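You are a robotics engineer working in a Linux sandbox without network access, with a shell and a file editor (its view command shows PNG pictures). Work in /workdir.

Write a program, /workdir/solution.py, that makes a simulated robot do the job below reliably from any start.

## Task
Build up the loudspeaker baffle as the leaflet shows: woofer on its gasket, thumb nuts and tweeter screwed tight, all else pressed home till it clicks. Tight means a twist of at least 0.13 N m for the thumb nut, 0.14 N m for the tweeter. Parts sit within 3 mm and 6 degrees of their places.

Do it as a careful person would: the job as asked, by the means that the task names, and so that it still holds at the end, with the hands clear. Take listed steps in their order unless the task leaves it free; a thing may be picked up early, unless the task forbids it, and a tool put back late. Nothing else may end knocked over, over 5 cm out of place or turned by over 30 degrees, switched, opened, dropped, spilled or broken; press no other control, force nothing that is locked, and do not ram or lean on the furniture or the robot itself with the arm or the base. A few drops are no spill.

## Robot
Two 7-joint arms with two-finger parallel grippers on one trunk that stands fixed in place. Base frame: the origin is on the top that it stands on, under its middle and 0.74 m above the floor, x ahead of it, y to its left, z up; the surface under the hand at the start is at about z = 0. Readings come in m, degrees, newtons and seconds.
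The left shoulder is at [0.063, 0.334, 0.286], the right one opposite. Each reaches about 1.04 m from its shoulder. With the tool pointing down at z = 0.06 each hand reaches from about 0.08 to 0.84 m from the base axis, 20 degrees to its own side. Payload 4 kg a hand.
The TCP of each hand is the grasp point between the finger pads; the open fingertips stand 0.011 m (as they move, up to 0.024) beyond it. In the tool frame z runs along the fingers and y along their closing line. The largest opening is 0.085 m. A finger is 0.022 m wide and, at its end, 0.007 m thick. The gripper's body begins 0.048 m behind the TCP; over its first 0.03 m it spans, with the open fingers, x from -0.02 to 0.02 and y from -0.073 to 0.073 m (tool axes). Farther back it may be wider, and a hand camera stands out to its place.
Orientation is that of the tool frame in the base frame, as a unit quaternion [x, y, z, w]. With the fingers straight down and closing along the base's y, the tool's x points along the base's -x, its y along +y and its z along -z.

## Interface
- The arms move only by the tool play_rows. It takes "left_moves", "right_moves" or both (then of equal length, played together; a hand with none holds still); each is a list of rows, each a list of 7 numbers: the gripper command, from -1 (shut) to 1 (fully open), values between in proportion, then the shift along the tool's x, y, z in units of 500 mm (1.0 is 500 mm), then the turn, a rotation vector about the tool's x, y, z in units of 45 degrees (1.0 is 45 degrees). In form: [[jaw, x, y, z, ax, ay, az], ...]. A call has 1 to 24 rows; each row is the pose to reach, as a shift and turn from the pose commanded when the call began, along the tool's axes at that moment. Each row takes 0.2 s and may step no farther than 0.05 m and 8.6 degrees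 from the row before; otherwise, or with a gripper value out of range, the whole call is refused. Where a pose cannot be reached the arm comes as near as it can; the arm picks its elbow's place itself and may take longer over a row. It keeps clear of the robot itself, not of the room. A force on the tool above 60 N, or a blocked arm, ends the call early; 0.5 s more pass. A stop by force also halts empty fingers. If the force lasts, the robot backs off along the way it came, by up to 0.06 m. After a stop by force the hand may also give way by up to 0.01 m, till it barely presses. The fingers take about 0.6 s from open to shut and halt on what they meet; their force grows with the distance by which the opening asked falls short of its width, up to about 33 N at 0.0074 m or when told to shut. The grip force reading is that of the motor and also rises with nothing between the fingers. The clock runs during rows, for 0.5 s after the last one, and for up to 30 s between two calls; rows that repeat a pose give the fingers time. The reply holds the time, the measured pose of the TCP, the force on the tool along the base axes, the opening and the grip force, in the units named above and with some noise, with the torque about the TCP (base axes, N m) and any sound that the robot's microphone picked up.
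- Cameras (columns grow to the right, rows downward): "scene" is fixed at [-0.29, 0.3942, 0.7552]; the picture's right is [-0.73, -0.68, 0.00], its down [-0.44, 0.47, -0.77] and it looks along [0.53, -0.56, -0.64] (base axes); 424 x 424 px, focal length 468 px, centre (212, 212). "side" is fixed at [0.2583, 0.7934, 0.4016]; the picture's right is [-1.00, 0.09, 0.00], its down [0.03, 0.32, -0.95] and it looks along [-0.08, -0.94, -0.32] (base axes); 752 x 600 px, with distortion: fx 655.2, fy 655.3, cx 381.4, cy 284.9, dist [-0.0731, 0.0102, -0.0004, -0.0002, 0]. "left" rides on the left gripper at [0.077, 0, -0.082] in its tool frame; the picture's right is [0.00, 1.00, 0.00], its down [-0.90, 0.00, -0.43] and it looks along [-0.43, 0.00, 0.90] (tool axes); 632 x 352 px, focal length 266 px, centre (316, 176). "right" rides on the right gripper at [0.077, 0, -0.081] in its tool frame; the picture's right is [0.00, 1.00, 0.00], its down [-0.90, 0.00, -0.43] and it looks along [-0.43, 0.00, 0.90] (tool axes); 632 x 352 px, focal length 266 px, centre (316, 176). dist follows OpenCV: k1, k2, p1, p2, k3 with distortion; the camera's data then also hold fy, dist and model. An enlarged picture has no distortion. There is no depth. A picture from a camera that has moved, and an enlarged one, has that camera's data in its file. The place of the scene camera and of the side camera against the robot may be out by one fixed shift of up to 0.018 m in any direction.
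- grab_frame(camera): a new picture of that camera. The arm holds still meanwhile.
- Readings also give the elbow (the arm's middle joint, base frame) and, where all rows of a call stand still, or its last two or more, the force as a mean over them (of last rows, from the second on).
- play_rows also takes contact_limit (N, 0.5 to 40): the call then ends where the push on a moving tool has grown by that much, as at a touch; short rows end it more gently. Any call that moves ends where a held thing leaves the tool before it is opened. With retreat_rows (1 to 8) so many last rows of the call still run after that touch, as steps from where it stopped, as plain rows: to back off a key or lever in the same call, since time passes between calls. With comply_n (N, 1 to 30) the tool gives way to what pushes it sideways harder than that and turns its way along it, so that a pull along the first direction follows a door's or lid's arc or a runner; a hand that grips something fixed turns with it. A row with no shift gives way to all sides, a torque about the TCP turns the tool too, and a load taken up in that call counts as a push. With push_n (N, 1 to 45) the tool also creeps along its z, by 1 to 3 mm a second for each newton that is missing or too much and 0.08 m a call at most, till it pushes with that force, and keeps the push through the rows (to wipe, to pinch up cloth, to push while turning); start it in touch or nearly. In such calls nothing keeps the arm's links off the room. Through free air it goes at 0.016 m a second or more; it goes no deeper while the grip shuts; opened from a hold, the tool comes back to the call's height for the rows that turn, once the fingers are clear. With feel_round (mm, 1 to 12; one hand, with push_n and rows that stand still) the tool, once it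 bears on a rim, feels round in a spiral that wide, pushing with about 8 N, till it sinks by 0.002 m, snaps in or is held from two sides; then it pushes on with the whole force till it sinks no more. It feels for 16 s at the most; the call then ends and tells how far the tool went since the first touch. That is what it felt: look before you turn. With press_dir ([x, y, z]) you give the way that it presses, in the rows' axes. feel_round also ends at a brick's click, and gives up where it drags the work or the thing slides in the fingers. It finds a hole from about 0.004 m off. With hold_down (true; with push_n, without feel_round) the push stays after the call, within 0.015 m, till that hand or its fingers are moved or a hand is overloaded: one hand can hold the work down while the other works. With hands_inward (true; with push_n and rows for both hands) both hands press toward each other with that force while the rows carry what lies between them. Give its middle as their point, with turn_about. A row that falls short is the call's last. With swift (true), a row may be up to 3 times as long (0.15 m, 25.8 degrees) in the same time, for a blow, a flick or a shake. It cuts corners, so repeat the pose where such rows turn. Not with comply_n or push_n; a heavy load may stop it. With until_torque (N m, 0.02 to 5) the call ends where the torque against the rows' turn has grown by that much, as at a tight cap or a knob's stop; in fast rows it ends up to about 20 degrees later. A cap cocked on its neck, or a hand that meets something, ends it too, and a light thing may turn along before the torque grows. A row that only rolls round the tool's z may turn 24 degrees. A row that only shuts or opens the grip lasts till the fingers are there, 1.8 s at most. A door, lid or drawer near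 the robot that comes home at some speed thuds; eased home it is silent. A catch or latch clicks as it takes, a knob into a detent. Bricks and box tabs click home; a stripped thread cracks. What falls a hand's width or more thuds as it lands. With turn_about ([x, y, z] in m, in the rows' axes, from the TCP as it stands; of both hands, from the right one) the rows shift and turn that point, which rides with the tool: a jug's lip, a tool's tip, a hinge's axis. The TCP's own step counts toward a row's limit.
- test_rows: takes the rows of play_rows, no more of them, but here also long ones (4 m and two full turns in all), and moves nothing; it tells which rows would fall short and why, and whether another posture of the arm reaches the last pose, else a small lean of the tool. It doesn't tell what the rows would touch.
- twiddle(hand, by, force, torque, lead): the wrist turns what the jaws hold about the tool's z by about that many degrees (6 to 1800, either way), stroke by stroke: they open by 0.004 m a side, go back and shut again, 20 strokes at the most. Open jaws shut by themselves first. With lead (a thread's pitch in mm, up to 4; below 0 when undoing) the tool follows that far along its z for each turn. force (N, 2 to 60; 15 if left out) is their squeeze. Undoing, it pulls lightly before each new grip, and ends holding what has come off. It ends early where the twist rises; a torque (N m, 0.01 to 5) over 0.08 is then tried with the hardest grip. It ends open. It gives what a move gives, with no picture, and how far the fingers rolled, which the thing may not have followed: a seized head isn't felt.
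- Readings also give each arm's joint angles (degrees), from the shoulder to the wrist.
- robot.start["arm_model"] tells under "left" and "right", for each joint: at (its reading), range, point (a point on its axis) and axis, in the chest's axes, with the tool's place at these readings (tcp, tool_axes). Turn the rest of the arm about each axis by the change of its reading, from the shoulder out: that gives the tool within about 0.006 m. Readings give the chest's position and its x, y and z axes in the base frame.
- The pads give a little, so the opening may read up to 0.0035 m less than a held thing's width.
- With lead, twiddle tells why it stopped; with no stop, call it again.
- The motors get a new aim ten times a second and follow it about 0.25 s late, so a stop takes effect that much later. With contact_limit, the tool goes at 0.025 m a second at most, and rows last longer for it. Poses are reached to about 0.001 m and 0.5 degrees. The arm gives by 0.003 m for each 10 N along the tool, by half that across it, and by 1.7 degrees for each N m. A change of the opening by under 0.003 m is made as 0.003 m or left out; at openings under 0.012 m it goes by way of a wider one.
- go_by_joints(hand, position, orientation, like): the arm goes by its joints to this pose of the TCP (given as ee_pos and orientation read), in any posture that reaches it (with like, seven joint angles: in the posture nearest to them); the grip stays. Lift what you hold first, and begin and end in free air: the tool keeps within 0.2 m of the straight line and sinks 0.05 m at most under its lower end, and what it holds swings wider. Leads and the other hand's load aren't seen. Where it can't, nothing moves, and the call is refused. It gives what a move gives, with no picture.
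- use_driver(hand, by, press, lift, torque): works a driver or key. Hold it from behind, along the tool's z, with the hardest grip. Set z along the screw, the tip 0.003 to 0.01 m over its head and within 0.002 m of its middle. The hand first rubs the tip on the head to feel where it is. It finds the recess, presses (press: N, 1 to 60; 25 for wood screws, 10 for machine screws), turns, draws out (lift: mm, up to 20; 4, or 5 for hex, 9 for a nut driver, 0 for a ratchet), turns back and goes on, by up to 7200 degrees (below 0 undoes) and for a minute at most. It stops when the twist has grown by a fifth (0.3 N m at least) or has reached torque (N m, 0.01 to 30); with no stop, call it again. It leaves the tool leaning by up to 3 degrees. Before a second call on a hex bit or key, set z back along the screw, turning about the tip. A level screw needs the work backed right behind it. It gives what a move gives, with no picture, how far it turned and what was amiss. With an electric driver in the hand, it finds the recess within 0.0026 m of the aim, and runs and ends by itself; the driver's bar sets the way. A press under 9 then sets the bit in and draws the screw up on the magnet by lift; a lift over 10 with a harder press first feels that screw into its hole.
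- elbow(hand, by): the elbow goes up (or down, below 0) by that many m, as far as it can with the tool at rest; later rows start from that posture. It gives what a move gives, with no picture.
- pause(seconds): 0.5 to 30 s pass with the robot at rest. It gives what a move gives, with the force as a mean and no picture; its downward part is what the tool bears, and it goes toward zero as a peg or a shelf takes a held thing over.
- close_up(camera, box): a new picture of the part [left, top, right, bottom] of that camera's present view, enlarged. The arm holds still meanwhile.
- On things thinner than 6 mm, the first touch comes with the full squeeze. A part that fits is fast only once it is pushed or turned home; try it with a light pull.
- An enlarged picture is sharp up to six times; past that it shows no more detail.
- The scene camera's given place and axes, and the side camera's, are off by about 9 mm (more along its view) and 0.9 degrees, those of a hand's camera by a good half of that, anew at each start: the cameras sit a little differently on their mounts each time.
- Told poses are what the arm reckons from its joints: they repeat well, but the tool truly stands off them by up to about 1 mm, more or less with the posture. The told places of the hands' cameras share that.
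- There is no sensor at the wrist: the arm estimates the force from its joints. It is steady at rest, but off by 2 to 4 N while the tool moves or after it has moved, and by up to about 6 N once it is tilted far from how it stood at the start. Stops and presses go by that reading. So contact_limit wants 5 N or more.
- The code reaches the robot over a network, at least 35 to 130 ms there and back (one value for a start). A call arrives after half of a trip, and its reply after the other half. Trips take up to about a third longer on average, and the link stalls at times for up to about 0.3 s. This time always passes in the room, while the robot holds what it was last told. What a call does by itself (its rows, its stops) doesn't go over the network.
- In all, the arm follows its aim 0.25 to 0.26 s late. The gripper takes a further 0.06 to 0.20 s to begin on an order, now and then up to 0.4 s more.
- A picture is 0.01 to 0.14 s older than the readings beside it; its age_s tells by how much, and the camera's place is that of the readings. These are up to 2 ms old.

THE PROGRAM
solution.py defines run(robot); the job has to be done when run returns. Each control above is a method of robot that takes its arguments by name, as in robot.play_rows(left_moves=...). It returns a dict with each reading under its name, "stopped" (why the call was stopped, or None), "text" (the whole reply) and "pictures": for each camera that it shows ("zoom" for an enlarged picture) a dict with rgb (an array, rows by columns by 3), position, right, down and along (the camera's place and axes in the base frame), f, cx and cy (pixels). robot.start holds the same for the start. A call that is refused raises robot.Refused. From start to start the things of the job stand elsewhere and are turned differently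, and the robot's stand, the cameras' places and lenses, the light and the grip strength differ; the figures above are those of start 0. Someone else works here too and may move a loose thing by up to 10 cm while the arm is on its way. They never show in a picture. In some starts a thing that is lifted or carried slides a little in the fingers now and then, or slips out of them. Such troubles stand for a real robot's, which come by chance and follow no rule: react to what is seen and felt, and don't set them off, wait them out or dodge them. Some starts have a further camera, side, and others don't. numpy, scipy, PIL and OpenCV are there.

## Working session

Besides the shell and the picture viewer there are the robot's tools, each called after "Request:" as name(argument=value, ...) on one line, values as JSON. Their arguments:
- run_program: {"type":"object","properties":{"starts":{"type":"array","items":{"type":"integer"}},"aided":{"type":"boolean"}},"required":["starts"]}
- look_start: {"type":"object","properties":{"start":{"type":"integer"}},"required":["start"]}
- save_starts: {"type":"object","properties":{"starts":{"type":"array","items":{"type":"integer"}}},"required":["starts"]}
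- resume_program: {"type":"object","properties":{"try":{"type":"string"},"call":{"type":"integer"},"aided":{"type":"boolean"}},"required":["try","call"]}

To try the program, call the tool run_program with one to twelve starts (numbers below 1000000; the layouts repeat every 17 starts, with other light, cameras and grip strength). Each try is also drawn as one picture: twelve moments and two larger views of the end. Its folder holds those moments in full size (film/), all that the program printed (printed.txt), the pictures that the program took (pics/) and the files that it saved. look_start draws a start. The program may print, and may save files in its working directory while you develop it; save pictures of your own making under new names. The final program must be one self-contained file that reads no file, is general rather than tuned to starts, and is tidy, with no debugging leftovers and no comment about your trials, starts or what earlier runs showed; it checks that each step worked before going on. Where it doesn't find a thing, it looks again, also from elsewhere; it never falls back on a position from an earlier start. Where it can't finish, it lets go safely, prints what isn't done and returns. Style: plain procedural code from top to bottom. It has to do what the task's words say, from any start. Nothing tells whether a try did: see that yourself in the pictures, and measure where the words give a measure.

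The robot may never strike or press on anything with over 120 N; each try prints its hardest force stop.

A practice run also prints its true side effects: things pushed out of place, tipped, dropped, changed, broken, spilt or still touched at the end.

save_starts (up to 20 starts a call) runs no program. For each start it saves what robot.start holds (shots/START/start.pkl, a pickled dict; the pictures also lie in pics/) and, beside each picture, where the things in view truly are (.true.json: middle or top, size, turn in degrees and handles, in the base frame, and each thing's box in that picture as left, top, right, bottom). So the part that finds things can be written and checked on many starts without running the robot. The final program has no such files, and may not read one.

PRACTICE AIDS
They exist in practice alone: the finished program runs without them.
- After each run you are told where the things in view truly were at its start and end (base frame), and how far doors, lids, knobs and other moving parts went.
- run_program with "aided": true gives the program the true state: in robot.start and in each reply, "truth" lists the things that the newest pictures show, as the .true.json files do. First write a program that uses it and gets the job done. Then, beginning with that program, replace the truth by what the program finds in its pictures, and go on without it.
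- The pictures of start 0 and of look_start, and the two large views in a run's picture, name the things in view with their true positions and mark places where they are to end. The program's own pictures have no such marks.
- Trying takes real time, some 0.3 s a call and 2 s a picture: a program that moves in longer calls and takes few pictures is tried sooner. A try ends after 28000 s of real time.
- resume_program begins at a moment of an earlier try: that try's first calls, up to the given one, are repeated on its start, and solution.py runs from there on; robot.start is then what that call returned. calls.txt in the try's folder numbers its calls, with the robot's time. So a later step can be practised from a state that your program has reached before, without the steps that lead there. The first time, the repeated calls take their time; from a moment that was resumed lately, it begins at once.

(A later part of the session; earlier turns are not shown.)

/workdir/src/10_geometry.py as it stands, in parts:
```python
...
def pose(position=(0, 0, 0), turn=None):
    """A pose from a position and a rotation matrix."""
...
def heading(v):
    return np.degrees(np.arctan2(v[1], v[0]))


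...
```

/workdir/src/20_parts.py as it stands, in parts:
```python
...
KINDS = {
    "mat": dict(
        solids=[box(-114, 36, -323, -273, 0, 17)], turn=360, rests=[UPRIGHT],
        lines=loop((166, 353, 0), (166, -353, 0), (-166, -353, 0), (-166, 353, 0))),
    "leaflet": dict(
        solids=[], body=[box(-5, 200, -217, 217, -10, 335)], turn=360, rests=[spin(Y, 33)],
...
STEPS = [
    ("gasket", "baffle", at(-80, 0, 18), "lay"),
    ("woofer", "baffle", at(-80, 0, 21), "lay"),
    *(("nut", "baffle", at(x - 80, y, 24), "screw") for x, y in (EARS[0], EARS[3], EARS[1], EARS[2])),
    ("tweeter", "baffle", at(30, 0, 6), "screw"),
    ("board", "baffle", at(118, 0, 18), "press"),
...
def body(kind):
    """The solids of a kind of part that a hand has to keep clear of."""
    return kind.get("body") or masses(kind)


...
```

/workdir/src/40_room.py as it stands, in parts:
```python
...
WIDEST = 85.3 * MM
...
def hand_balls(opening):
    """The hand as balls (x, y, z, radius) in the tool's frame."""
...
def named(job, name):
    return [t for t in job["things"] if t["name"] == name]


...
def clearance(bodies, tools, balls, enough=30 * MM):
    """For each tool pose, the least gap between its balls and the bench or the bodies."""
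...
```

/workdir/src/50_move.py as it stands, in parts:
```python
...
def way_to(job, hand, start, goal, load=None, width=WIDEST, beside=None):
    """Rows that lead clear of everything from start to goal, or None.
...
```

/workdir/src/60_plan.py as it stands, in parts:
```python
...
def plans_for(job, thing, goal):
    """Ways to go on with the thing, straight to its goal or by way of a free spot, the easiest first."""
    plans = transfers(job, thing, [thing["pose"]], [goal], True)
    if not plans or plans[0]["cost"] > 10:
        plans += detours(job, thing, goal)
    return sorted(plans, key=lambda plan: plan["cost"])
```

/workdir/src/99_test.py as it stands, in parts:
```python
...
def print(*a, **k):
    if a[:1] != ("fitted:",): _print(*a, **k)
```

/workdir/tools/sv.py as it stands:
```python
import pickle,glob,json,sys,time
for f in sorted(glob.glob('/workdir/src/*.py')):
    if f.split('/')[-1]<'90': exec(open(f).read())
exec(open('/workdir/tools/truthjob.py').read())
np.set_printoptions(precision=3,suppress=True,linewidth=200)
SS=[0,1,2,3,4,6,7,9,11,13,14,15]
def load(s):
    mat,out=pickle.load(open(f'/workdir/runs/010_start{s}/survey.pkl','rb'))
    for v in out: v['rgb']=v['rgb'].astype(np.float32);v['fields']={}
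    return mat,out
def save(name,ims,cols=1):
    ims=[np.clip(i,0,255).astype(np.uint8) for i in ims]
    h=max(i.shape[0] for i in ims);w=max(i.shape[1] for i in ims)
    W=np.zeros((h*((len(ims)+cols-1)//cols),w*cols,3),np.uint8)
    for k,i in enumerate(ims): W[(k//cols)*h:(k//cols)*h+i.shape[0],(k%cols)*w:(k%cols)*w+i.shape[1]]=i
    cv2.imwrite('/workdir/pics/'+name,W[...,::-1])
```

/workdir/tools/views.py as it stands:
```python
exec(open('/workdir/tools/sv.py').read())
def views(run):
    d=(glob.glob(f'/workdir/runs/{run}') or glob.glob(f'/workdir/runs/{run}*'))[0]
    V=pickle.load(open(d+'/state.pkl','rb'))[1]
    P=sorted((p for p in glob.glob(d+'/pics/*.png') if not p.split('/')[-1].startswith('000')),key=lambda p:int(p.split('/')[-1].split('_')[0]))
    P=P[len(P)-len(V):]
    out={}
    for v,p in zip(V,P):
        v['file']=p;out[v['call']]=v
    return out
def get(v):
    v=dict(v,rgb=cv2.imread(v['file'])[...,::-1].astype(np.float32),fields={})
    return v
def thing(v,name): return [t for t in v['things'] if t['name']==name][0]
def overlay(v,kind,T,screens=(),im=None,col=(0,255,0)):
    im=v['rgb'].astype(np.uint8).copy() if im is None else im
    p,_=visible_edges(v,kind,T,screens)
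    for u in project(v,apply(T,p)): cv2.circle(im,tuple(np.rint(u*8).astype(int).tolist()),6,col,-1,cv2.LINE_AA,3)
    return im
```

View /tmp/a.png

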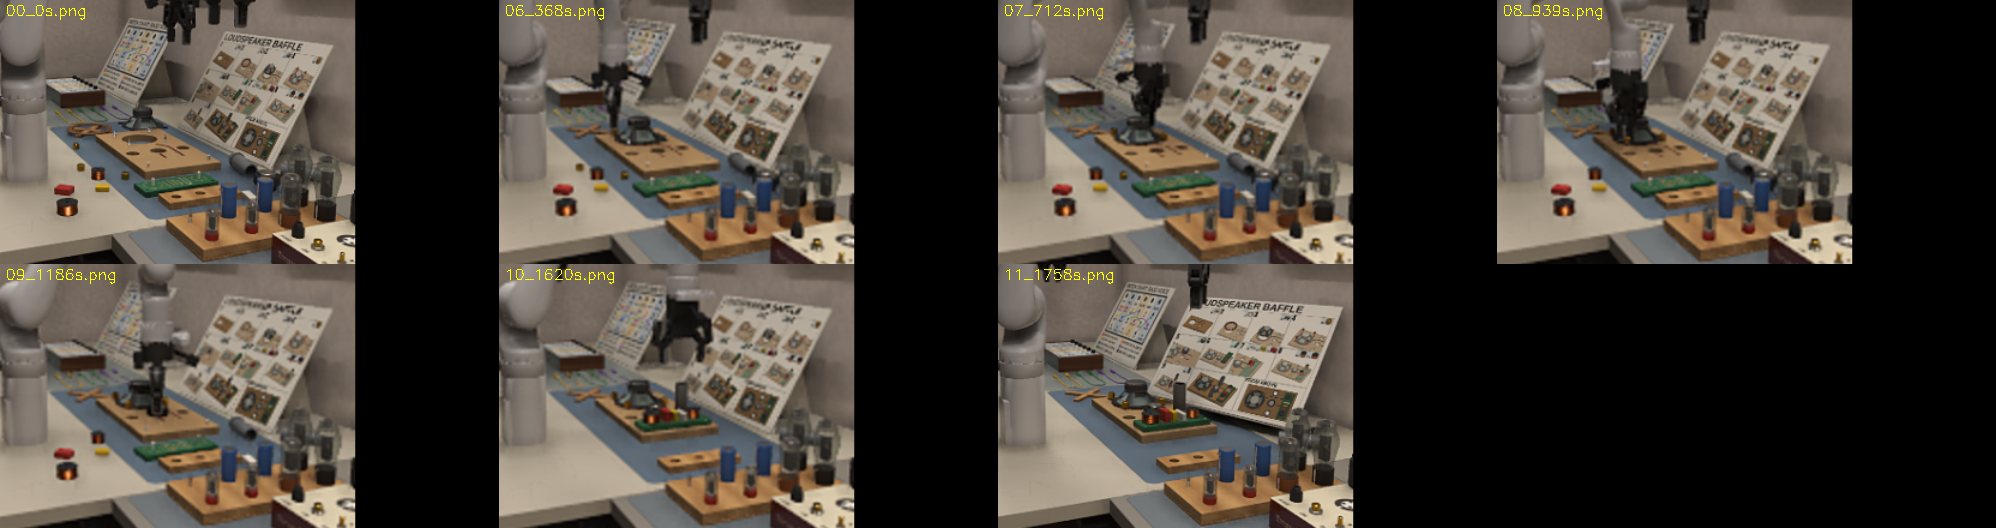

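```bash
cd /workdir; python - <<'E'
import cv2,numpy as np,glob
out=[]
for s in (39,38):
  fs=sorted(glob.glob(f'runs/024_start{s}/film/*.png'))
  for k in (10,11):
    im=cv2.imread(fs[k]);h,w=im.shape[:2];c=cv2.resize(im[int(h*.3):int(h*.85),int(w*.35):],None,fx=1.2,fy=1.2);cv2.putText(c,str(s)+fs[k].split('/')[-1],(5,15),0,0.5,(0,255,255),1);out.append(c[:,:400])
top=np.hstack(out)
exec(open('tools/views.py').read())
V=views('024_start36/')
ks=sorted(V)[4:9]
row=[]
for k in ks:
    v=get(V[k]);print(k,v['hand'],(v['pose'][:3,3]*1000).round())
v=get(V[ks[1]]);im=v['rgb'].astype(np.uint8).copy()
last=V[max(V)]
for t in last['things']:
    if t['name'] in('leaflet','mat'): im=overlay(v,KINDS[t['name']],t['pose'],im=im);print(t['name'],(t['pose'][:3,3]*1000).round(),heading(t['pose'][:2,1]))
im=cv2.resize(im[...,::-1],None,fx=1600/im.shape[1],fy=1600/im.shape[1])
cv2.imwrite('/tmp/a.png',np.vstack([top,im[:,:1600]]))
E
```

```text
10 right [ 536. -162.  410.]
14 right [ 637. -494.  411.]
18 right [ 638. -493.  412.]
19 right [ 638. -493.  412.]
20 right [ 638. -493.  412.]
mat [ 371. -291.    0.] 90.0608825793995
leaflet [ 551. -288.    0.] 91.81994707459017
```

View /tmp/a.png

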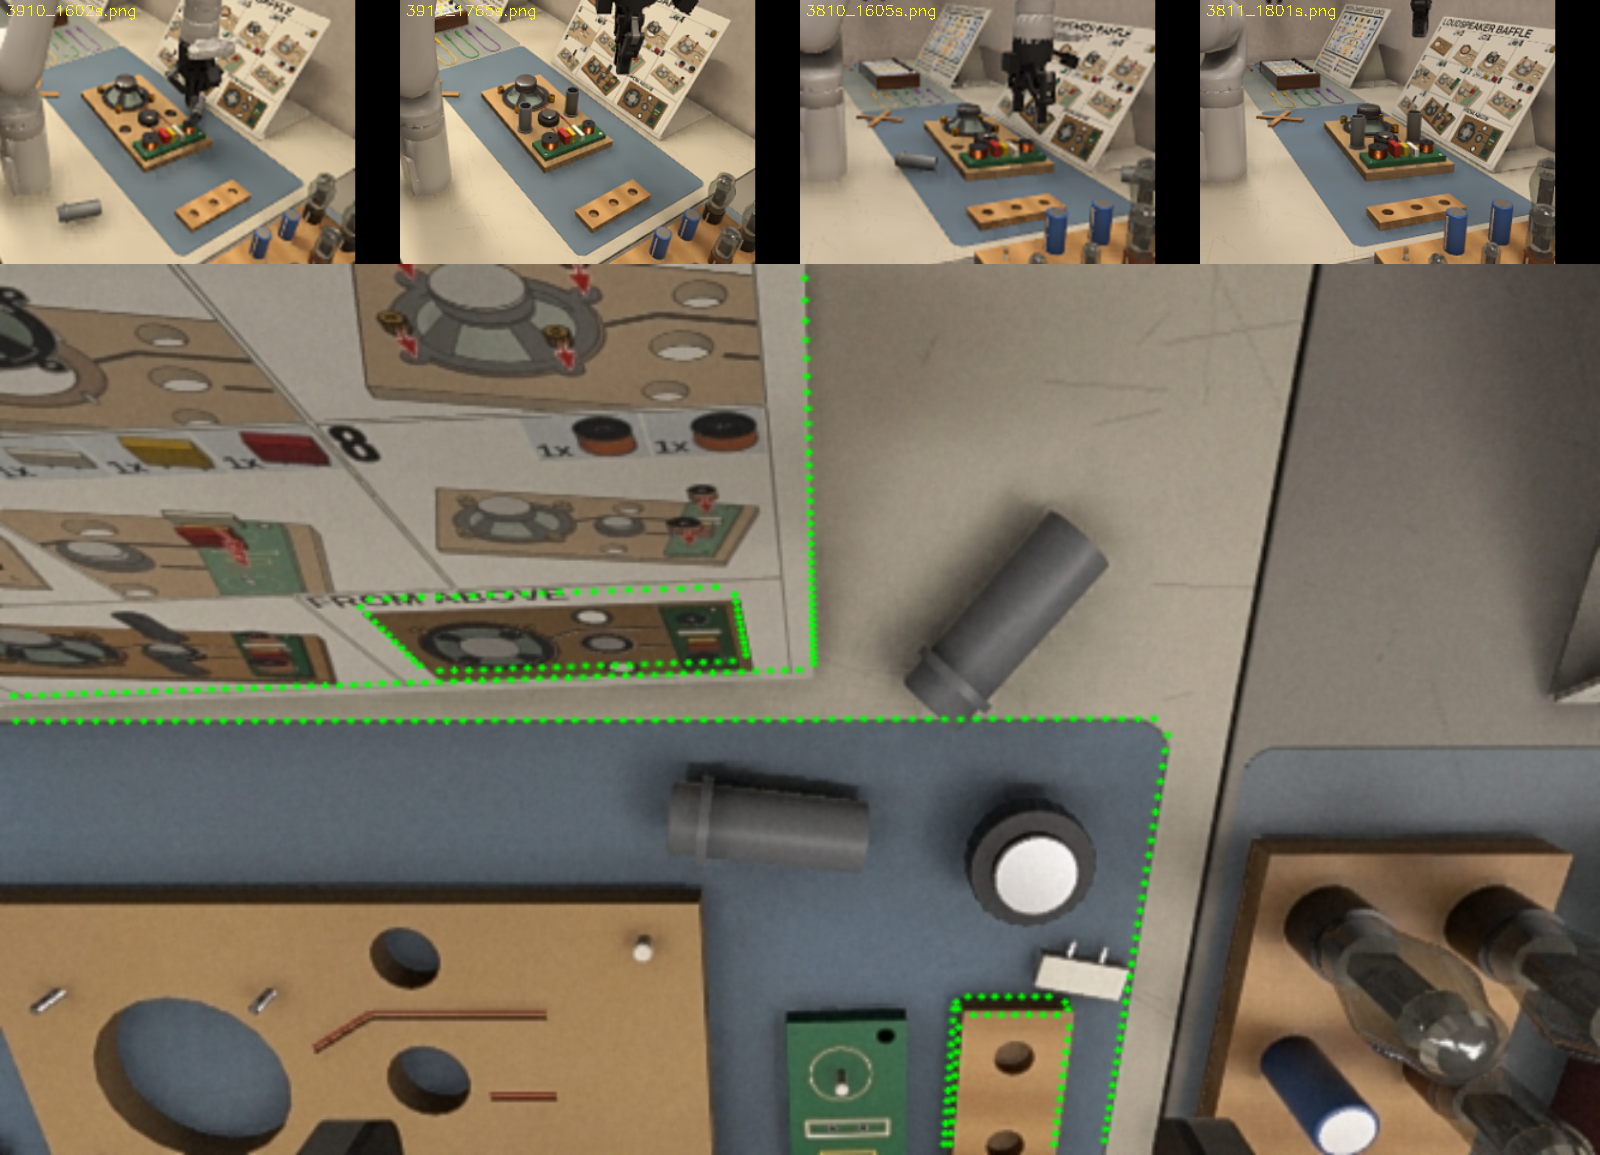

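```bash
cd /workdir; python - <<'E'
exec(open('tools/views.py').read())
V=views('024_start36/')
last=V[max(V)]
ks=[k for k in sorted(V) if k>590]
print(ks)
out=[]
for k in [622]:
    v=get(V[k]);im=v['rgb'].astype(np.uint8).copy()
    for t in last['things']:
        if t['name'] in('leaflet','mat'): im=overlay(v,KINDS[t['name']],t['pose'],im=im)
    out.append(cv2.resize(im[...,::-1],(1280,713)))
a=np.hstack([cv2.imread('runs/024_start36/film/'+f) for f in ('10_1620s.png','11_1758s.png')])
cv2.imwrite('/tmp/a.png',np.vstack(out+[a]))
E
ls runs/024_start36; cat runs/024_start36/printed.txt; tail -5 runs/024_start36/log.txt | cut -c1-200
```

```text
[596, 613, 622, 623]
calls.txt
film
film.png
log.txt
pics
printed.txt
solution.py
state.pkl
v0010.jpg
v0014.jpg
v0018.jpg
v0019.jpg
v0020.jpg
v0021.jpg
v0022.jpg
v0023.jpg
v0024.jpg
v0028.jpg
v0029.jpg
v0030.jpg
v0031.jpg
v0032.jpg
v0033.jpg
v0034.jpg
v0035.jpg
v0036.jpg
v0037.jpg
v0041.jpg
v0042.jpg
v0046.jpg
v0047.jpg
v0055.jpg
v0066.jpg
v0072.jpg
v0073.jpg
v0081.jpg
v0091.jpg
v0097.jpg
v0098.jpg
v0105.jpg
v0116.jpg
v0124.jpg
v0125.jpg
v0147.jpg
v0157.jpg
v0168.jpg
v0169.jpg
v0191.jpg
v0202.jpg
v0204.jpg
v0212.jpg
v0213.jpg
v0237.jpg
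v0246.jpg
v0257.jpg
v0258.jpg
v0284.jpg
v0297.jpg
v0299.jpg
v0310.jpg
v0311.jpg
v0332.jpg
v0342.jpg
v0350.jpg
v0351.jpg
v0362.jpg
v0376.jpg
v0377.jpg
v0379.jpg
v0380.jpg
v0396.jpg
v0397.jpg
v0408.jpg
v0418.jpg
v0427.jpg
v0442.jpg
v0443.jpg
v0457.jpg
v0458.jpg
v0472.jpg
v0490.jpg
v0491.jpg
v0506.jpg
v0507.jpg
v0518.jpg
v0530.jpg
v0538.jpg
v0539.jpg
v0554.jpg
v0566.jpg
v0567.jpg
v0582.jpg
v0583.jpg
v0596.jpg
v0613.jpg
v0622.jpg
v0623.jpg
not done: tube - the hand met something
TROUBLE the hand met something
FAILED the hand met something
695 test_rows r 10   every row is in reach
696 rows r 10  t=1757.0 p=[358.8, -530.5, 301.3] F=[0.1, 0.9, 0.0] w=85.1 j=[-30, 8, 4, 99, -1, 73, 1] 
697 rows r 3 {'contact_limit': 12} t=1758.2 p=[356.8, -533.8, 299.9] F=[0.1, 2.1, 0.0] w=85.1 
```

View /tmp/a.png

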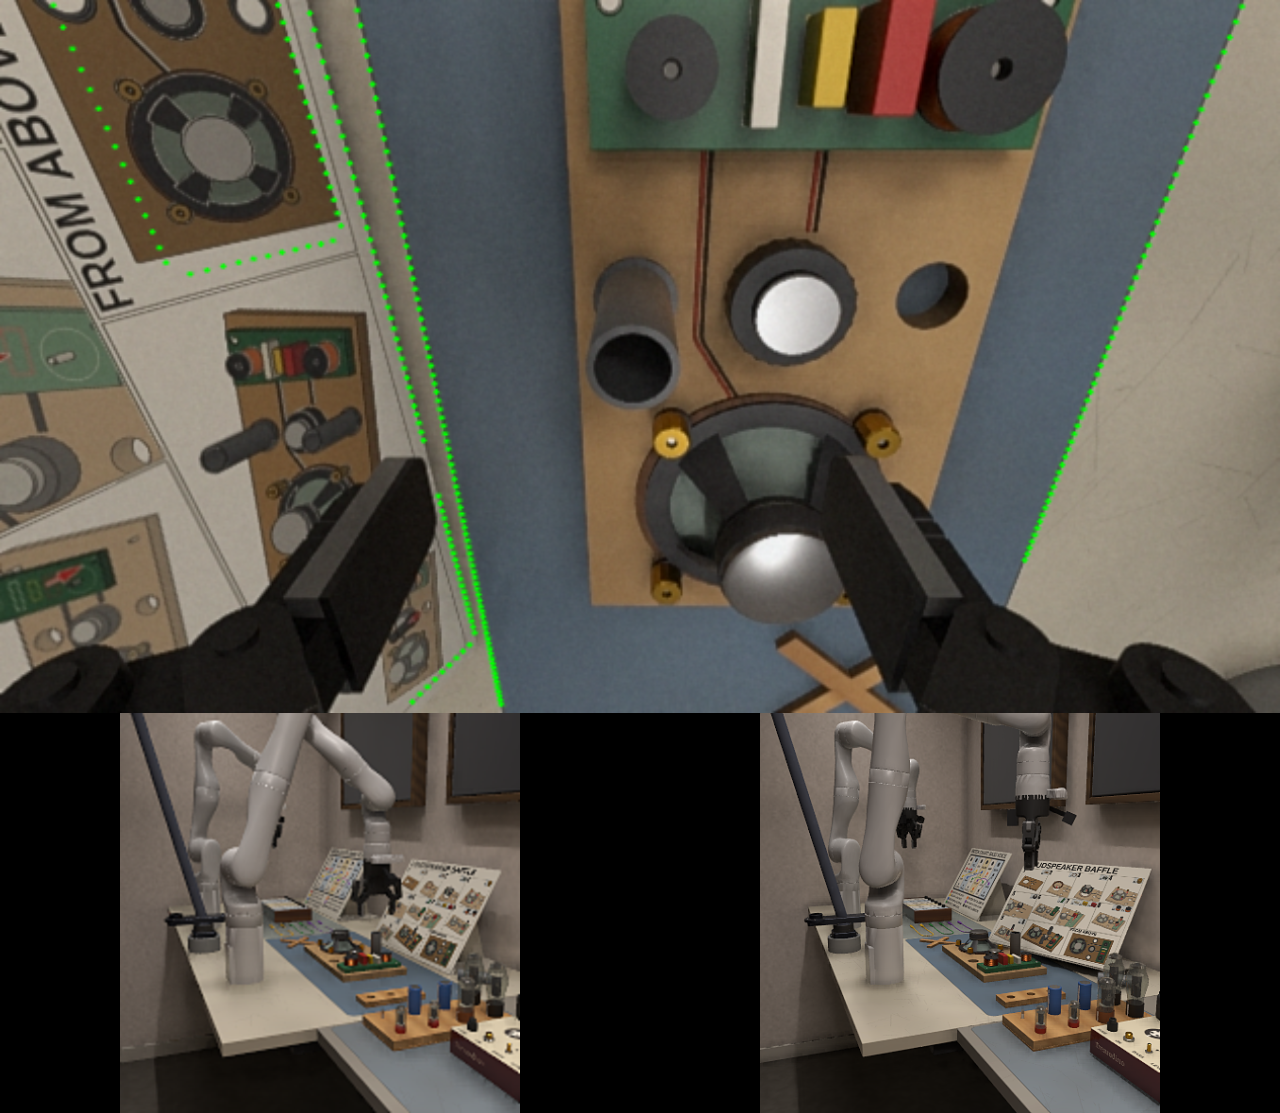

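```bash
cd /workdir; awk '/=== STEP 10/,/=== STEP 11/' runs/024_start32/log.txt | grep -E "PLAN|TROUBLE|contact_limit': 7|fit bass" | cut -c1-170 | head -40; echo; python tools/lg.py 024_start34 5 | cut -c1-1800; echo; python tools/lg.py 024_start35 9 | cut -c1-1500;  echo; python tools/lg.py 024_start40 14 1 | cut -c1-1500
```

```text
PLAN bass capacitor l final 7.9 -30 60 [465.0, -284.0, 7.0]
   fit bass capacitor 0.19 moved [-0.3, 0.2, -0.0] [0.0, 0.0, 0.2] at [464.9, -284.0, 6.5]
   fit bass capacitor 0.97 moved [-0.3, 0.1, 0.1] [0.0, 0.0, 0.3] at [464.0, -283.2, 6.6]
503 rows l 3 {'contact_limit': 7} t=1461.8 p=[442.1, -286.1, 35.9] F=[-0.2, -0.3, 3.0] w=39.6 stopped in row 3 (left hand): the force on the tool changed by as much as wa
TROUBLE the fingers met something
PLAN bass capacitor l final 9.9 -30 60 [464.0, -283.0, 7.0]
   fit bass capacitor 0.98 moved [0.2, -0.1, 0.1] [0.0, 0.0, -0.0] at [464.1, -283.3, 6.6]
517 rows l 3 {'contact_limit': 7} t=1489.2 p=[442.3, -285.7, 36.1] F=[0.1, -0.3, 3.2] w=40.5 stopped in row 3 (left hand): the force on the tool changed by as much as was
TROUBLE the fingers met something
PLAN bass capacitor l final 14.2 45 -45 [464.0, -283.0, 7.0]
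   fit bass capacitor 0.72 moved [0.0, 0.0, 0.0] [0.0, 0.0, -0.1] at [464.1, -283.3, 6.5]
   fit bass capacitor 0.72 moved [0.0, 0.0, 0.0] [-0.0, 0.0, -0.1] at [464.1, -283.3, 6.5]
532 rows l 3 {'contact_limit': 7} t=1517.0 p=[439.3, -286.6, 35.1] F=[-0.6, -1.1, 1.5] w=40.5 stopped in row 3 (left hand): the force on the tool changed by as much as wa
TROUBLE the fingers met something
PLAN bass capacitor l final 9.8 -30 60 [464.0, -283.0, 7.0]
   fit bass capacitor 0.96 moved [-0.7, 0.0, 0.0] [0.0, -0.0, 0.1] at [463.5, -283.2, 6.5]
545 rows l 3 {'contact_limit': 7} t=1542.7 p=[441.1, -286.0, 36.3] F=[-0.1, -1.3, 2.0] w=40.0 stopped in row 3 (left hand): the force on the tool changed by as much as wa
TROUBLE the fingers met something
PLAN bass capacitor l final 14.2 45 -45 [463.0, -283.0, 7.0]
   fit bass capacitor 0.82 moved [0.3, -0.0, 0.0] [-0.0, 0.0, 0.0] at [463.8, -283.3, 6.5]
558 rows l 3 {'contact_limit': 7} t=1568.0 p=[439.7, -287.1, 35.0] F=[0.8, -2.0, 1.5] w=40.5 stopped in row 3 (left hand): the force on the tool changed by as much as was
TROUBLE the fingers met something
PLAN bass capacitor l final 9.7 -30 60 [464.0, -283.0, 7.0]
   fit bass capacitor 0.96 moved [0.1, -0.0, 0.1] [-0.0, -0.0, 0.0] at [463.9, -283.3, 6.6]
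572 rows l 3 {'contact_limit': 7} t=1597.6 p=[441.9, -285.4, 36.3] F=[0.5, -0.3, 1.6] w=39.6 stopped in row 3 (left hand): the force on the tool changed by as much as was
TROUBLE the fingers met something
PLAN bass capacitor l final 14.2 45 -45 [464.0, -283.0, 7.0]
   fit bass capacitor 0.85 moved [0.1, -0.3, 0.1] [0.0, -0.0, -0.1] at [464.0, -283.6, 6.6]
585 rows l 3 {'contact_limit': 7} t=1623.9 p=[439.3, -287.5, 26.7] F=[1.3, -4.0, 5.3] w=40.0 
   fit bass capacitor 0.20 moved [0.1, -0.0, 0.2] [0.0, 0.1, -0.0] at [349.3, -209.7, 43.1]
   fit bass capacitor 0.94 moved [0.6, 0.0, 0.3] [0.0, -0.2, 0.0] at [346.5, -209.6, 43.1]
   fit bass capacitor 0.92 moved [-0.0, -0.0, -0.2] [-0.0, -0.3, -0.0] at [349.1, -208.9, 43.1]
   fit bass capacitor 0.94 moved [0.1, 0.0, 0.1] [0.0, -0.2, 0.0] at [348.7, -209.1, 43.9]
   fit bass capacitor 0.64 moved [-0.0, -0.2, -0.6] [0.1, -0.0, -0.0] at [349.6, -209.5, 29.8]
   fit bass capacitor 0.58 moved [0.0, -0.2, 0.5] [0.1, 0.0, -0.0] at [349.7, -209.5, 29.6]
626 rows l 2 {'contact_limit': 7} t=1678.5 p=[349.9, -209.7, 91.3] F=[1.7, 0.2, 1.7] w=0.0 


STEP 5 nut real 1308: PLAN nut r final 5.9 45 45 [76.0, 20.0, 0.0]; 251r  the held thing left the tool one; TROUBLE the hand was stopped on its way; 257r go_by_joints ; EXAMINE 265 nut 0.80 [145, 18, 7] t0 s0 None 8s; PLAN nut l final 1.6 -15 -15 [145.0, 18.0, 0.0]; LOWER 7.5; PUSH 9: 7.1 (0.8 -0.2); SEAT None; TROUBLE the part is not on its place; EXAMINE 304 nut 0.74 [356, -61, 34] t90 s9 None 33s; PLAN nut l detour 43.1 -17 -15 [349.0, -64.0, 34.0]; PLAN nut l detour 8.0 -30 60 [477.0, 167.0, 8.0]; PLAN nut l final 0.8 0 0 [480.0, 173.0, 0.0]; LOWER 5.1; SEAT [0.1, 0.0, 5.0]; tw1030|6 ; tw890|6 ; tw258|4 | TIGHT; 378l elbowby: 0.3 left hand out of reach, approached as far as the arm can: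 row 1 ; 384l elbowby: 0.3 left hand out of reach, approached as far as the arm can: row 1 ; TOP -0.4;


STEP 9 resistor real 2973: PLAN resistor l detour 15.6 45 45 [151.0, -269.0, 5.0]; TROUBLE no way leads there; 499l go_by_joints ; PLAN resistor l detour 11.6 0 0 [152.0, -270.0, 5.0]; PLAN resistor l final 4.8 -35 55 [178.0, -100.0, 5.0]; WATCH True -60 38 196; LOWER 7.1; PUSH 9: 5.0 (-0.2 -0.2); 543l P14 snap; PUSH 14: 0.5 (0.2 -0.3); SEAT [0.1, 0.0, 1.0]; TOP 0.1; PUSH 18: -0.3 (0.1 0.0);


STEP 14 tube real 3325: PLAN tube r final 6.4 33 -60 [440.0, -270.0, 19.0]; fit tube 0.64; fit tube 0.68; WATCH True 15 40 200; fit baffle 0.87; fit baffle 0.96; fit baffle 0.78; fit baffle 0.99; fit baffle 0.98; fit tube 0.74; fit tube 0.75; fit baffle 0.97; fit baffle 0.97; fit baffle 0.80; fit baffle 0.79; fit baffle 0.96; fit tube 0.76; fit tube 0.76; LOWER 2.6; fit baffle 0.71; fit baffle 0.81; fit baffle 0.93; fit baffle 0.93; fit tube 0.34; fit tube 0.34; SEAT None; TROUBLE the part is not on its place; fit tube 0.91; fit tube 0.68; fit tube 0.76; fit tube 0.46; fit tube 0.51; fit tube 0.42; fit tube 0.64; fit tube 0.47; fit tube 0.52; fit tube 0.42; fit tube 0.49; fit tube 0.48; fit tube 0.47; fit tube 0.47; fit tube 0.50; fit tube 0.28; fit tube 0.31; fit tube 0.25; fit tube 0.43; fit tube 0.34; fit tube 0.49; fit tube 0.40; fit tube 0.41; fit tube 0.32; fit tube 0.33; fit tube 0.22; fit tube 0.37; fit tube 0.87; fit tube 0.62; fit tube 0.66; fit tube 0.26; fit tube 0.42; fit tube 0.29; fit tube 0.36; EXAMINE 740 tube 0.81 [309, -119, 47] t0 s0 None 18s; PLAN tube l final -0.3 0 0 [309.0, -119.0, 7.0]; fit tube 0.21; fit tube 0.74; fit tube 0.73; fit tube 0.78; fit baffle 0.97; fit baffle 0.98; LOWER 1.3; fit baffle 0.93; fit tube 0.75; fit tube 0.71; SEAT [0.4, -0.1, 0.8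]; TOP 0.6; 770l P18 snap; PUSH 18: -0.8 (-0.3 -1.7);
```

```bash
cd /workdir; for s in $(seq 29 40); do echo -n "$s: "; awk '/^=== STEP/{if(st!="")printf "%s:%s%s ",st,tw,(cl?"c":"");st=$3;tw="";cl=0} /twiddle/{tw=tw ((/twist at the wrist/)?"T":"t")} /heard:.*(snap|click)/{cl=1} /heard:.*(crack|pop)/{tw=tw "!"} END{printf "%s:%s%s\n",st,tw,(cl?"c":"")}' runs/024_start$s/log.txt; done; grep -h "heard" runs/024_start*/log.txt | sed 's/.*heard: //' | cut -c1-40 | sort | uniq -c; grep -h "STEP 14" runs/024_start*/log.txt | awk '{printf $NF" "}'
```

```text
29: 0: 1: 2:ttT 3:ttT 4:ttT 5:ttT 6:T 7:c 8:c 9:c 10:c 11:c 12:c 13:c 14:c
30: 0: 1: 2:ttT 3:ttT 4:ttT 5:ttT 6:T 7:c 8:c 9:c 10:c 11:c 12:c 13:c 14:c
31: 0: 1: 2:ttT 3:ttT 4:ttT 5:ttT 6:T 7:c 8:c 9:c 10:c 11:c 12:c 13:c 14:c
32: 0: 1: 2:ttT 3:ttT 4:ttT 5:ttT 6:T 7:c 8:c 9:c 10:c 11:c 12:c 13:c 14:c
33: 0: 1: 2:ttT 3:ttT 4:ttT 5:ttT 6:T 7:c 8:c 9:c 10:c 11:c 12:c 13:c 14:c
34: 0: 1: 2:ttT 3:ttT 4:ttT 5:ttT 6:T 7:c 8:c 9:c 10:c 11:c 12:c 13:c 14:c
35: 0: 1: 2:ttT 3:ttT 4:ttT 5:ttT 6:T 7:c 8:c 9:c 10:c 11:c 12:c 13:c 14:c
36: 0: 1: 2:ttT 3:ttT 4:ttT 5:ttT 6:T 7:c 8:c 9:c 10:c 11:c 12:c 13:c 14:
37: 0: 1: 2:ttT 3:ttT 4:ttT 5:ttT 6:T 7:c 8:c 9:c 10:c 11:c 12:c 13:c 14:c
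38: 0: 1: 2:ttT 3:ttT 4:ttT 5:ttT 6:T 7:c 8:!c 9:c 10:c 11:c 12:c 13:c 14:c
39: 0: 1: 2:ttT 3:ttT 4:ttT 5:ttT 6:T 7:c 8:c 9:c 10:c 11:c 12:c 13:c 14:c
40: 0: 1: 2:ttT 3:ttT 4:ttT 5:ttT 6:T 7:c 8:c 9:c 10:c 11:c 12:c 13:c 14:c
      1 pop
     96 snap
      1 thud | stopped in row 8 (right hand): th
3012 3290 3086 3337 2647 3102 3974 2682 3591 3088 3086 3325 
```

```bash
cd /workdir; awk '/=== STEP 8/,/=== STEP 9/' runs/024_start38/log.txt | grep -v "test_rows\|^   fit\|close_up" | cut -c1-190 | head -50; python tools/lg.py 024_start38 9,10,11,12 | cut -c1-1200
```

```text
=== STEP 8 treble capacitor real 1976
363 rows r 3  t=1231.1 p=[424.0, -420.7, 87.0] F=[0.8, -1.2, -1.1] w=85.1 
364 grab_frame r    
365 rows r 1  t=1232.2 p=[424.1, -420.7, 87.1] F=[0.6, -1.2, -1.2] w=72.4 
366 rows r 3 {'contact_limit': 12} t=1233.3 p=[424.1, -421.7, 78.1] F=[-0.2, -0.9, 0.9] w=72.4 
367 rows r 3 {'contact_limit': 7} t=1235.4 p=[424.4, -421.3, 41.8] F=[0.0, -2.3, -1.2] w=72.4 
368 rows r 1  t=1237.0 p=[424.3, -421.2, 42.0] F=[0.3, -2.0, -1.1] w=56.0 
369 rows r 13  t=1240.2 p=[398.6, -421.6, 42.2] F=[3.0, -0.7, 0.2] w=56.0 j=[-9, 32, 9, 124, -12, 24, 23] heard: pop
370 rows r 1  t=1241.1 p=[396.6, -421.1, 42.2] F=[-0.8, -1.8, -0.5] w=72.0 heard: snap
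371 rows r 4  t=1242.5 p=[396.7, -421.1, 87.5] F=[0.3, -1.2, -0.9] w=72.0 
372 rows r 1  t=1243.9 p=[396.7, -421.2, 87.3] F=[0.4, -1.1, -1.0] w=85.1 
373 grab_frame r    
PLAN treble capacitor r detour 12.9 -15 -15 [116.0, -521.0, 5.0]
376 rows r 14  t=1249.5 p=[113.8, -534.2, 71.6] F=[0.3, -0.6, 0.8] w=85.1 j=[-55, 28, 36, 136, -29, 40, 18] 
378 rows r 1  t=1250.9 p=[114.1, -534.6, 71.6] F=[0.2, -0.7, 0.8] w=42.5 
379 rows r 3 {'contact_limit': 12} t=1252.1 p=[113.5, -536.7, 63.9] F=[-0.6, -0.7, 2.1] w=42.5 
380 rows r 3 {'contact_limit': 12} t=1253.2 p=[113.5, -536.7, 64.0] F=[-0.6, -0.5, 2.2] w=42.5 
381 rows r 3 {'contact_limit': 12} t=1254.4 p=[112.9, -535.5, 63.3] F=[0.3, -0.7, 0.8] w=42.5 
382 rows r 3 {'contact_limit': 7} t=1256.4 p=[113.1, -535.5, 27.7] F=[-0.5, -1.7, -0.9] w=42.5 
383 rows r 1  t=1257.5 p=[113.2, -535.6, 27.5] F=[-0.1, -1.9, -1.0] w=26.8 
384 rows r 4  t=1258.9 p=[113.8, -535.3, 72.0] F=[0.1, 0.3, -0.6] w=26.8 
386 rows r 7  t=1260.9 p=[258.7, -510.8, 72.7] F=[-0.4, -1.6, -0.4] w=26.8 
388 rows r 2  t=1262.0 p=[257.8, -511.6, 62.3] F=[0.2, -1.4, -0.8] w=26.8 
389 rows r 2 {'contact_limit': 6} t=1263.8 p=[257.4, -512.2, 33.2] F=[1.0, -1.7, 0.9] w=26.8 
390 rows r 13 {'contact_limit': 5} t=1266.2 p=[258.0, -512.0, 27.6] F=[-0.5, -0.5, 0.6] w=26.8 j=[-40, 36, 26, 135, -56, 34, -5] stopped in row 9 (right hand): the force on the tool changed 
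391 rows r 1  t=1267.1 p=[258.0, -512.0, 27.5] F=[-0.1, -0.4, -0.3] w=42.8 
392 rows r 4  t=1268.5 p=[257.3, -512.6, 72.4] F=[0.5, -1.6, -0.5] w=42.8 
PLAN treble capacitor r final 8.2 60 -30 [266.0, -499.0, 5.0]
395 rows r 20  t=1273.6 p=[255.6, -509.6, 69.0] F=[-0.6, 0.7, -0.3] w=85.1 j=[-87, 50, -13, 115, -25, 60, 124] 
396 rows r 6  t=1275.4 p=[252.2, -522.5, 67.7] F=[-1.5, -0.4, -1.2] w=85.1 
398 rows r 1  t=1276.7 p=[252.3, -522.3, 67.7] F=[-1.5, -0.4, -1.3] w=43.2 
399 rows r 3 {'contact_limit': 12} t=1277.8 p=[252.6, -521.8, 58.6] F=[-1.7, -1.0, -0.6] w=43.2 
400 rows r 3 {'contact_limit': 7} t=1279.8 p=[252.7, -521.2, 22.5] F=[-0.9, -2.8, -0.2] w=43.2 
401 rows r 1  t=1281.3 p=[252.7, -521.3, 22.7] F=[-0.9, -3.0, 0.1] w=26.8 
402 rows r 4  t=1282.6 p=[252.5, -521.9, 68.0] F=[-2.0, -2.2, -2.5] w=26.8 
404 rows r 20  t=1287.3 p=[417.7, -422.8, 78.7] F=[-0.7, 0.9, -1.9] w=26.8 j=[-3, 47, 14, 91, -5, 73, 14] 
405 rows r 2  t=1288.2 p=[418.1, -423.1, 74.2] F=[-1.0, 0.1, -1.7] w=26.8 
408 rows l 20  t=1293.8 p=[206.7, -57.7, 267.4] F=[0.5, 0.8, 0.0] w=85.1 j=[47, 18, -29, 96, 9, 67, -123] 
409 rows l 10  t=1296.3 p=[311.3, -346.6, 81.9] F=[1.4, -0.1, -0.5] w=85.1 j=[60, 60, -22, 55, 22, 53, -125] 
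WATCH True 105 38 196
410 rows r 3 {'contact_limit': 12} t=1297.5 p=[418.2, -423.1, 68.6] F=[0.0, -0.7, -0.3] w=26.8 
413 rows r 3 {'contact_limit': 12} t=1299.7 p=[421.1, -422.9, 69.8] F=[-1.4, -0.8, -1.1] w=26.8 
416 rows r 3 {'contact_limit': 12} t=1301.8 p=[421.3, -423.0, 65.9] F=[-2.6, -1.0, -1.3] w=26.8 
417 rows r 19 {'contact_limit': 5} t=1304.2 p=[421.7, -423.3, 63.0] F=[-1.0, -1.3, -0.4] w=26.8 j=[-3, 48, 14, 91, -5, 70, 14] stopped in row 9 (right hand): the force on the tool changed by
LOWER 6.7
418 rows r 6 {'push_n': 9, 'press_dir': [0.48, -0.0, 0.88]} t=1306.0 p=[422.0, -423.4, 60.4] F=[-2.7, -0.9, 8.1] w=26.8 
PUSH 9: 4.1 (0.6 -0.3)
419 rows r 6 {'push_n': 14, 'press_dir': [0.49, -0.0, 0.87]} t=1307.7 p=[422.1, -423.2, 56.2] F=[-2.7, -0.6, 15.1] w=26.8 heard: snap
PUSH 14: -0.1 (0.7 -0.1)
420 rows r 1  t=1309.1 p=[422.1, -423.2, 56.2] F=[0.4, -1.6, -0.5] w=42.8 

STEP 9 resistor real 2182: PLAN resistor r detour 11.0 0 0 [320.0, -651.0, 4.0]; PLAN resistor r final 7.3 60 -30 [187.0, -604.0, 5.0]; WATCH True 105 39 196; LOWER 6.8; PUSH 9: 5.1 (0.0 -0.1); 484r P14 snap; PUSH 14: 0.2 (0.5 0.3); SEAT [-0.0, 0.1, -0.3]; TOP -0.5; PUSH 18: -0.9 (-0.1 0.0); 
STEP 10 bass capacitor real 2367: PLAN bass capacitor r detour 12.1 -15 -15 [475.0, -632.0, 7.0]; PLAN bass capacitor r final 7.1 60 -30 [483.0, -612.0, 7.0]; 534 test_rows l 24   left hand would fall short: row 22, 23, 24 (row 22: the arm would meet the other arm; short by 0.031 m and 1.0 degrees; no clear posture reaches the last pose from here; it does with the tool turned by [-8.0, -13.0, 2.0] degrees about the ; WATCH True 105 46 197; LOWER 6.6; PUSH 9: 4.6 (0.0 -0.2); 548r P14 snap; PUSH 14: -0.3 (0.2 -0.1); SEAT [0.1, -0.1, 0.2]; TOP -0.6; PUSH 18: -0.7 (0.2 0.0); 
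STEP 11 large coil real 2557: PLAN large coil r final 3.6 -30 -30 [132.0, -436.0, 0.0]; 578 test_rows l 24   left hand would fall short: row 18, 19, 20 (row 18: the arm would meet the other arm; short by 0.008 m and 0.0 degrees; another posture of the arm reaches the last pose); WATCH True 90 33 199; LOWER 1.7; SEAT [-0.0, 0.0, 0.9]; TOP 0.7; 605r P18 snap; PUSH 18: -0.5 (0.0 -0.1); 
STEP 12 small coil real 2679: PLAN small coil r final 2.0 -15 -15 [193.0, -476.0, 0.0]; LOWER 1.4; SEAT [-0.2, -0.0, 1.3]; TOP 0.8; 638r P18 snap; PUSH 18: -0.6 (0.1 -0.1);
```

```bash
cd /workdir; python - <<'E'
exec(open('tools/views.py').read())
out=[]
V=views('024_start32/');ks=[k for k in sorted(V) if 495<k<535];print(ks)
for k in (ks[0],ks[2]):
    v=get(V[k]);im=v['rgb'].astype(np.uint8).copy();out.append(im[...,::-1])
t=thing(v,'bass capacitor');print([(u['name'],(u['pose'][:3,3]*1000).round().tolist()) for u in v['things'] if u['name'] in('baffle','mat','board','tube')])
V=views('024_start40/');ks=[k for k in sorted(V) if 722<k<741];print(ks)
for k in ks[-4:-2]:
    v=get(V[k]);im=v['rgb'].astype(np.uint8).copy()
    for t in v['things']:
        if t['name']=='tube': im=overlay(v,KINDS['tube'],t['pose'],im=im)
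    out.append(im[...,::-1])
V=views('024_start34/');ks=[k for k in sorted(V) if 270<k<305];print(ks)
for k in (ks[1],ks[-3]):
    v=get(V[k]);im=v['rgb'].astype(np.uint8).copy();out.append(im[...,::-1])
out=[cv2.resize(o,(700,390)) for o in out]
cv2.imwrite('/tmp/a.png',np.vstack([np.hstack(out[i:i+2]) for i in (0,2,4)]))
E
```

```text
[498, 514, 527]
[('baffle', [371.0, -93.0, 1.0]), ('mat', [374.0, -93.0, 0.0]), ('tube', [447.0, -407.0, 19.0]), ('board', [367.0, -210.0, 19.0]), ('tube', [284.0, -295.0, 19.0])]
[726, 727, 736, 740]
[278, 280, 290, 291, 300, 304]
```

View /tmp/a.png

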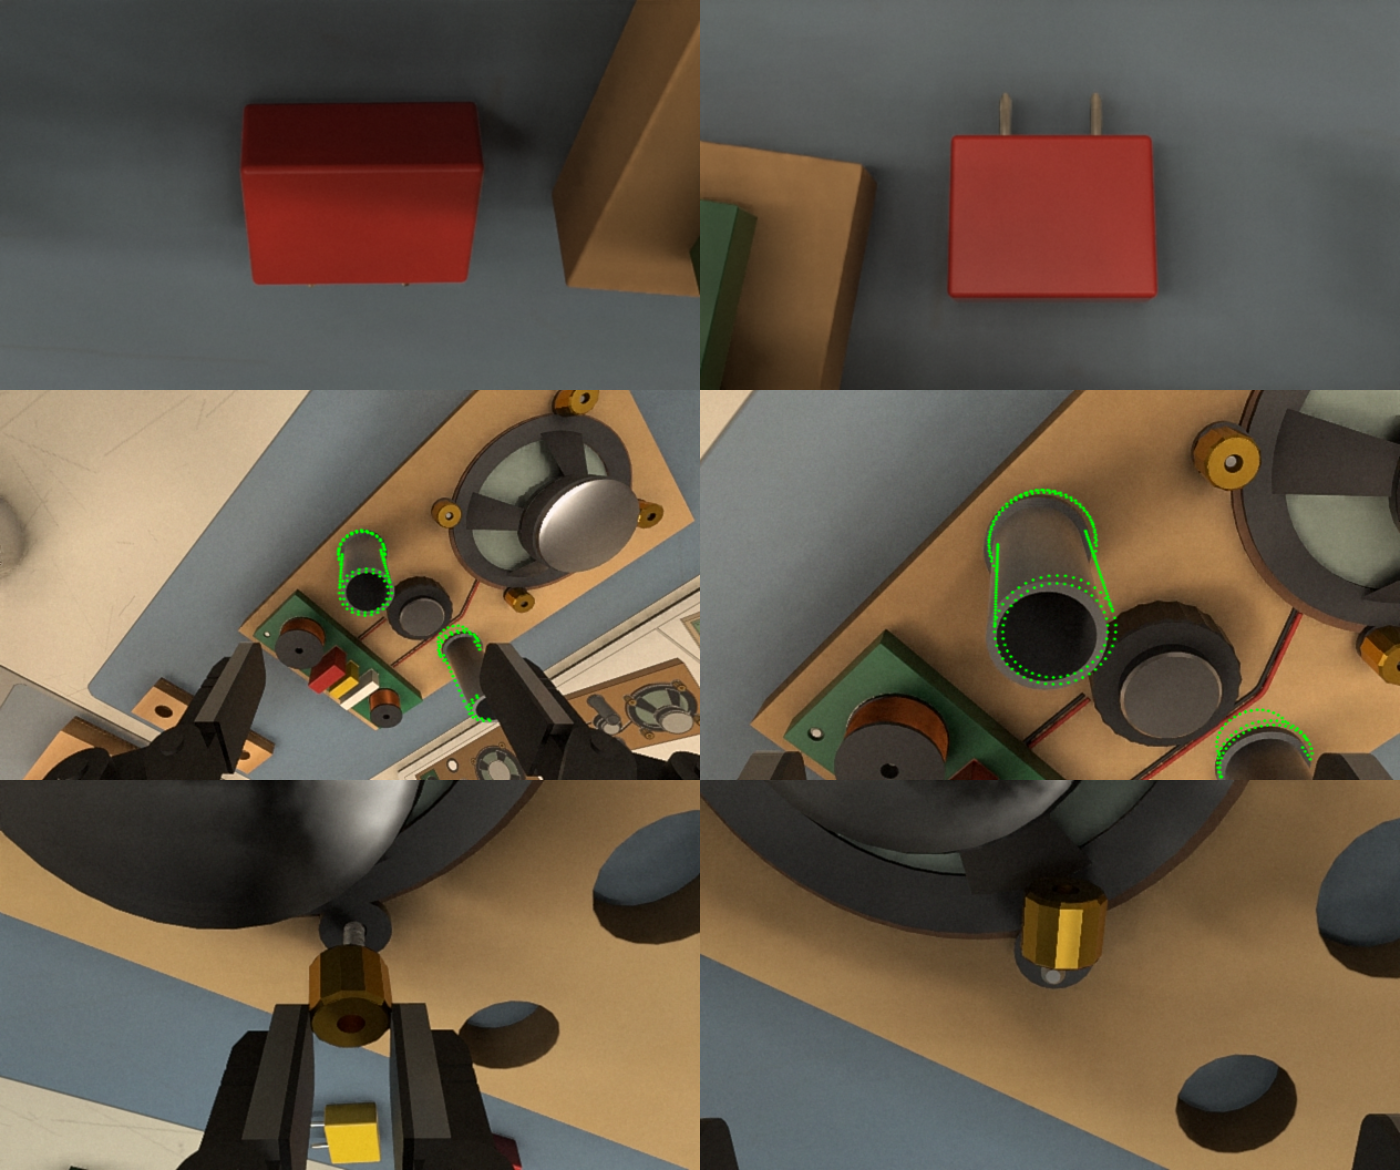

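```bash
cd /workdir; python - <<'E'
import pickle,glob
exec(''.join(open(f).read() for f in sorted(glob.glob('/workdir/src/*.py')) if f.split('/')[-1]<'95'))
st=pickle.load(open('runs/024_start36/state.pkl','rb'))[0]
job=pickle.loads(st[14][1])
tube=[t for t in named(job,'tube') if not t['host']][0]
goal=named(job,'baffle')[0]['pose']@STEPS[14][2]
p=plans_for(job,tube,goal)[0];print(p['hand'],p['cost'],p['taking'])
above=pose(p['taking'][1])@p['start']@p['grip']
way=way_to(job,'right',job['aim']['right'],above)
L=named(job,'leaflet')[0]
for T in [job['aim']['right']]+way: print((T[:3,3]*1000).round(),round(heading(T[:2,0])),round(clearance([(body(KINDS['leaflet']),L['pose'])],T[None],hand_balls(WIDEST),0.2)[0]*1000))
E
for k in gasket woofer tweeter board large small tube; do echo -n "$k: "; for f in runs/01[4-9]*/log.txt runs/02[0-4]*/log.txt; do awk -v k=$k '/=== STEP/{on=($4==k); fl=0} /FLIP/{fl=1} on&&!fl&&/^LOWER/{print $2}' $f; done | sort -n | awk '{a[NR]=$1}END{printf "n=%d min %s med %s top:",NR,a[1],a[int(NR/2)];for(i=NR-9;i<=NR;i++)printf " %s",a[i];print ""}'; done
```

```text
right 5.918447400145945 (np.float64(0.046), array([0.   , 0.   , 0.045]))
[ 435. -319.  157.] -91 130
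[ 452. -333.  157.] -87 116
[ 484. -365.  156.] -79 89
[ 513. -399.  155.] -72 65
[ 537. -437.  154.] -64 46
[ 558. -477.  153.] -57 30
[ 575. -518.  153.] -50 19
[ 589. -561.  152.] -44 27
[ 594. -583.  152.] -40 37
[ 594. -583.  133.] -40 30
[ 594. -583.   95.] -40 18
[ 594. -583.   77.] -40 17
[ 594. -583.   77.] -40 17
gasket: n=49 min -0.7 med 0.7 top: 1.2 1.3 1.3 1.3 1.3 1.3 1.3 1.5 1.7 2.1
woofer: n=46 min -1.1 med -0.4 top: -0.1 -0.1 -0.1 -0.1 0.0 0.0 0.0 0.2 0.2 0.6
tweeter: n=39 min 3.4 med 3.9 top: 4.3 4.4 4.5 4.6 4.9 10.2 10.5 10.5 11.0 11.7
board: n=34 min 0.1 med 1.1 top: 1.3 1.3 1.4 1.4 1.6 2.4 3.8 9.7 10.2 11.1
large: n=26 min 0.2 med 1.7 top: 11.1 11.4 11.7 11.8 12.0 12.5 12.6 14.1 14.5 14.5
small: n=16 min 1.1 med 1.3 top: 1.3 1.3 1.4 1.4 1.5 1.6 1.6 1.7 12.6 13.2
tube: n=43 min 0.5 med 1.9 top: 2.8 2.8 4.2 9.3 10.4 10.8 11.7 11.8 12.1 12.8
```

```bash
cd /workdir; cat runs/024_start36/pics/000_scene.json | head -c 600; python - <<'E'
import cv2,numpy as np
a=cv2.imread('runs/024_start36/pics/000_scene.png');print(a.shape)
b=cv2.imread('runs/024_start36/film/11_1758s.png')[:,120:520];c=cv2.imread('runs/024_start36/film/10_1620s.png')[:,120:520]
f=lambda im:cv2.resize(im[120:320,200:400],None,fx=4,fy=4,interpolation=cv2.INTER_CUBIC)
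cv2.imwrite('/tmp/a.png',np.hstack([f(c),f(b)]))
E
```

```text
{"position": [-0.18, -1.4942, 0.3857], "right": [0.9369, -0.3495, 0.0], "down": [-0.0683, -0.183, -0.9807], "along": [0.3427, 0.9189, -0.1954], "f": 512.0, "cx": 212.0, "cy": 212.0, "age_s": 0.033}(424, 424, 3)
```

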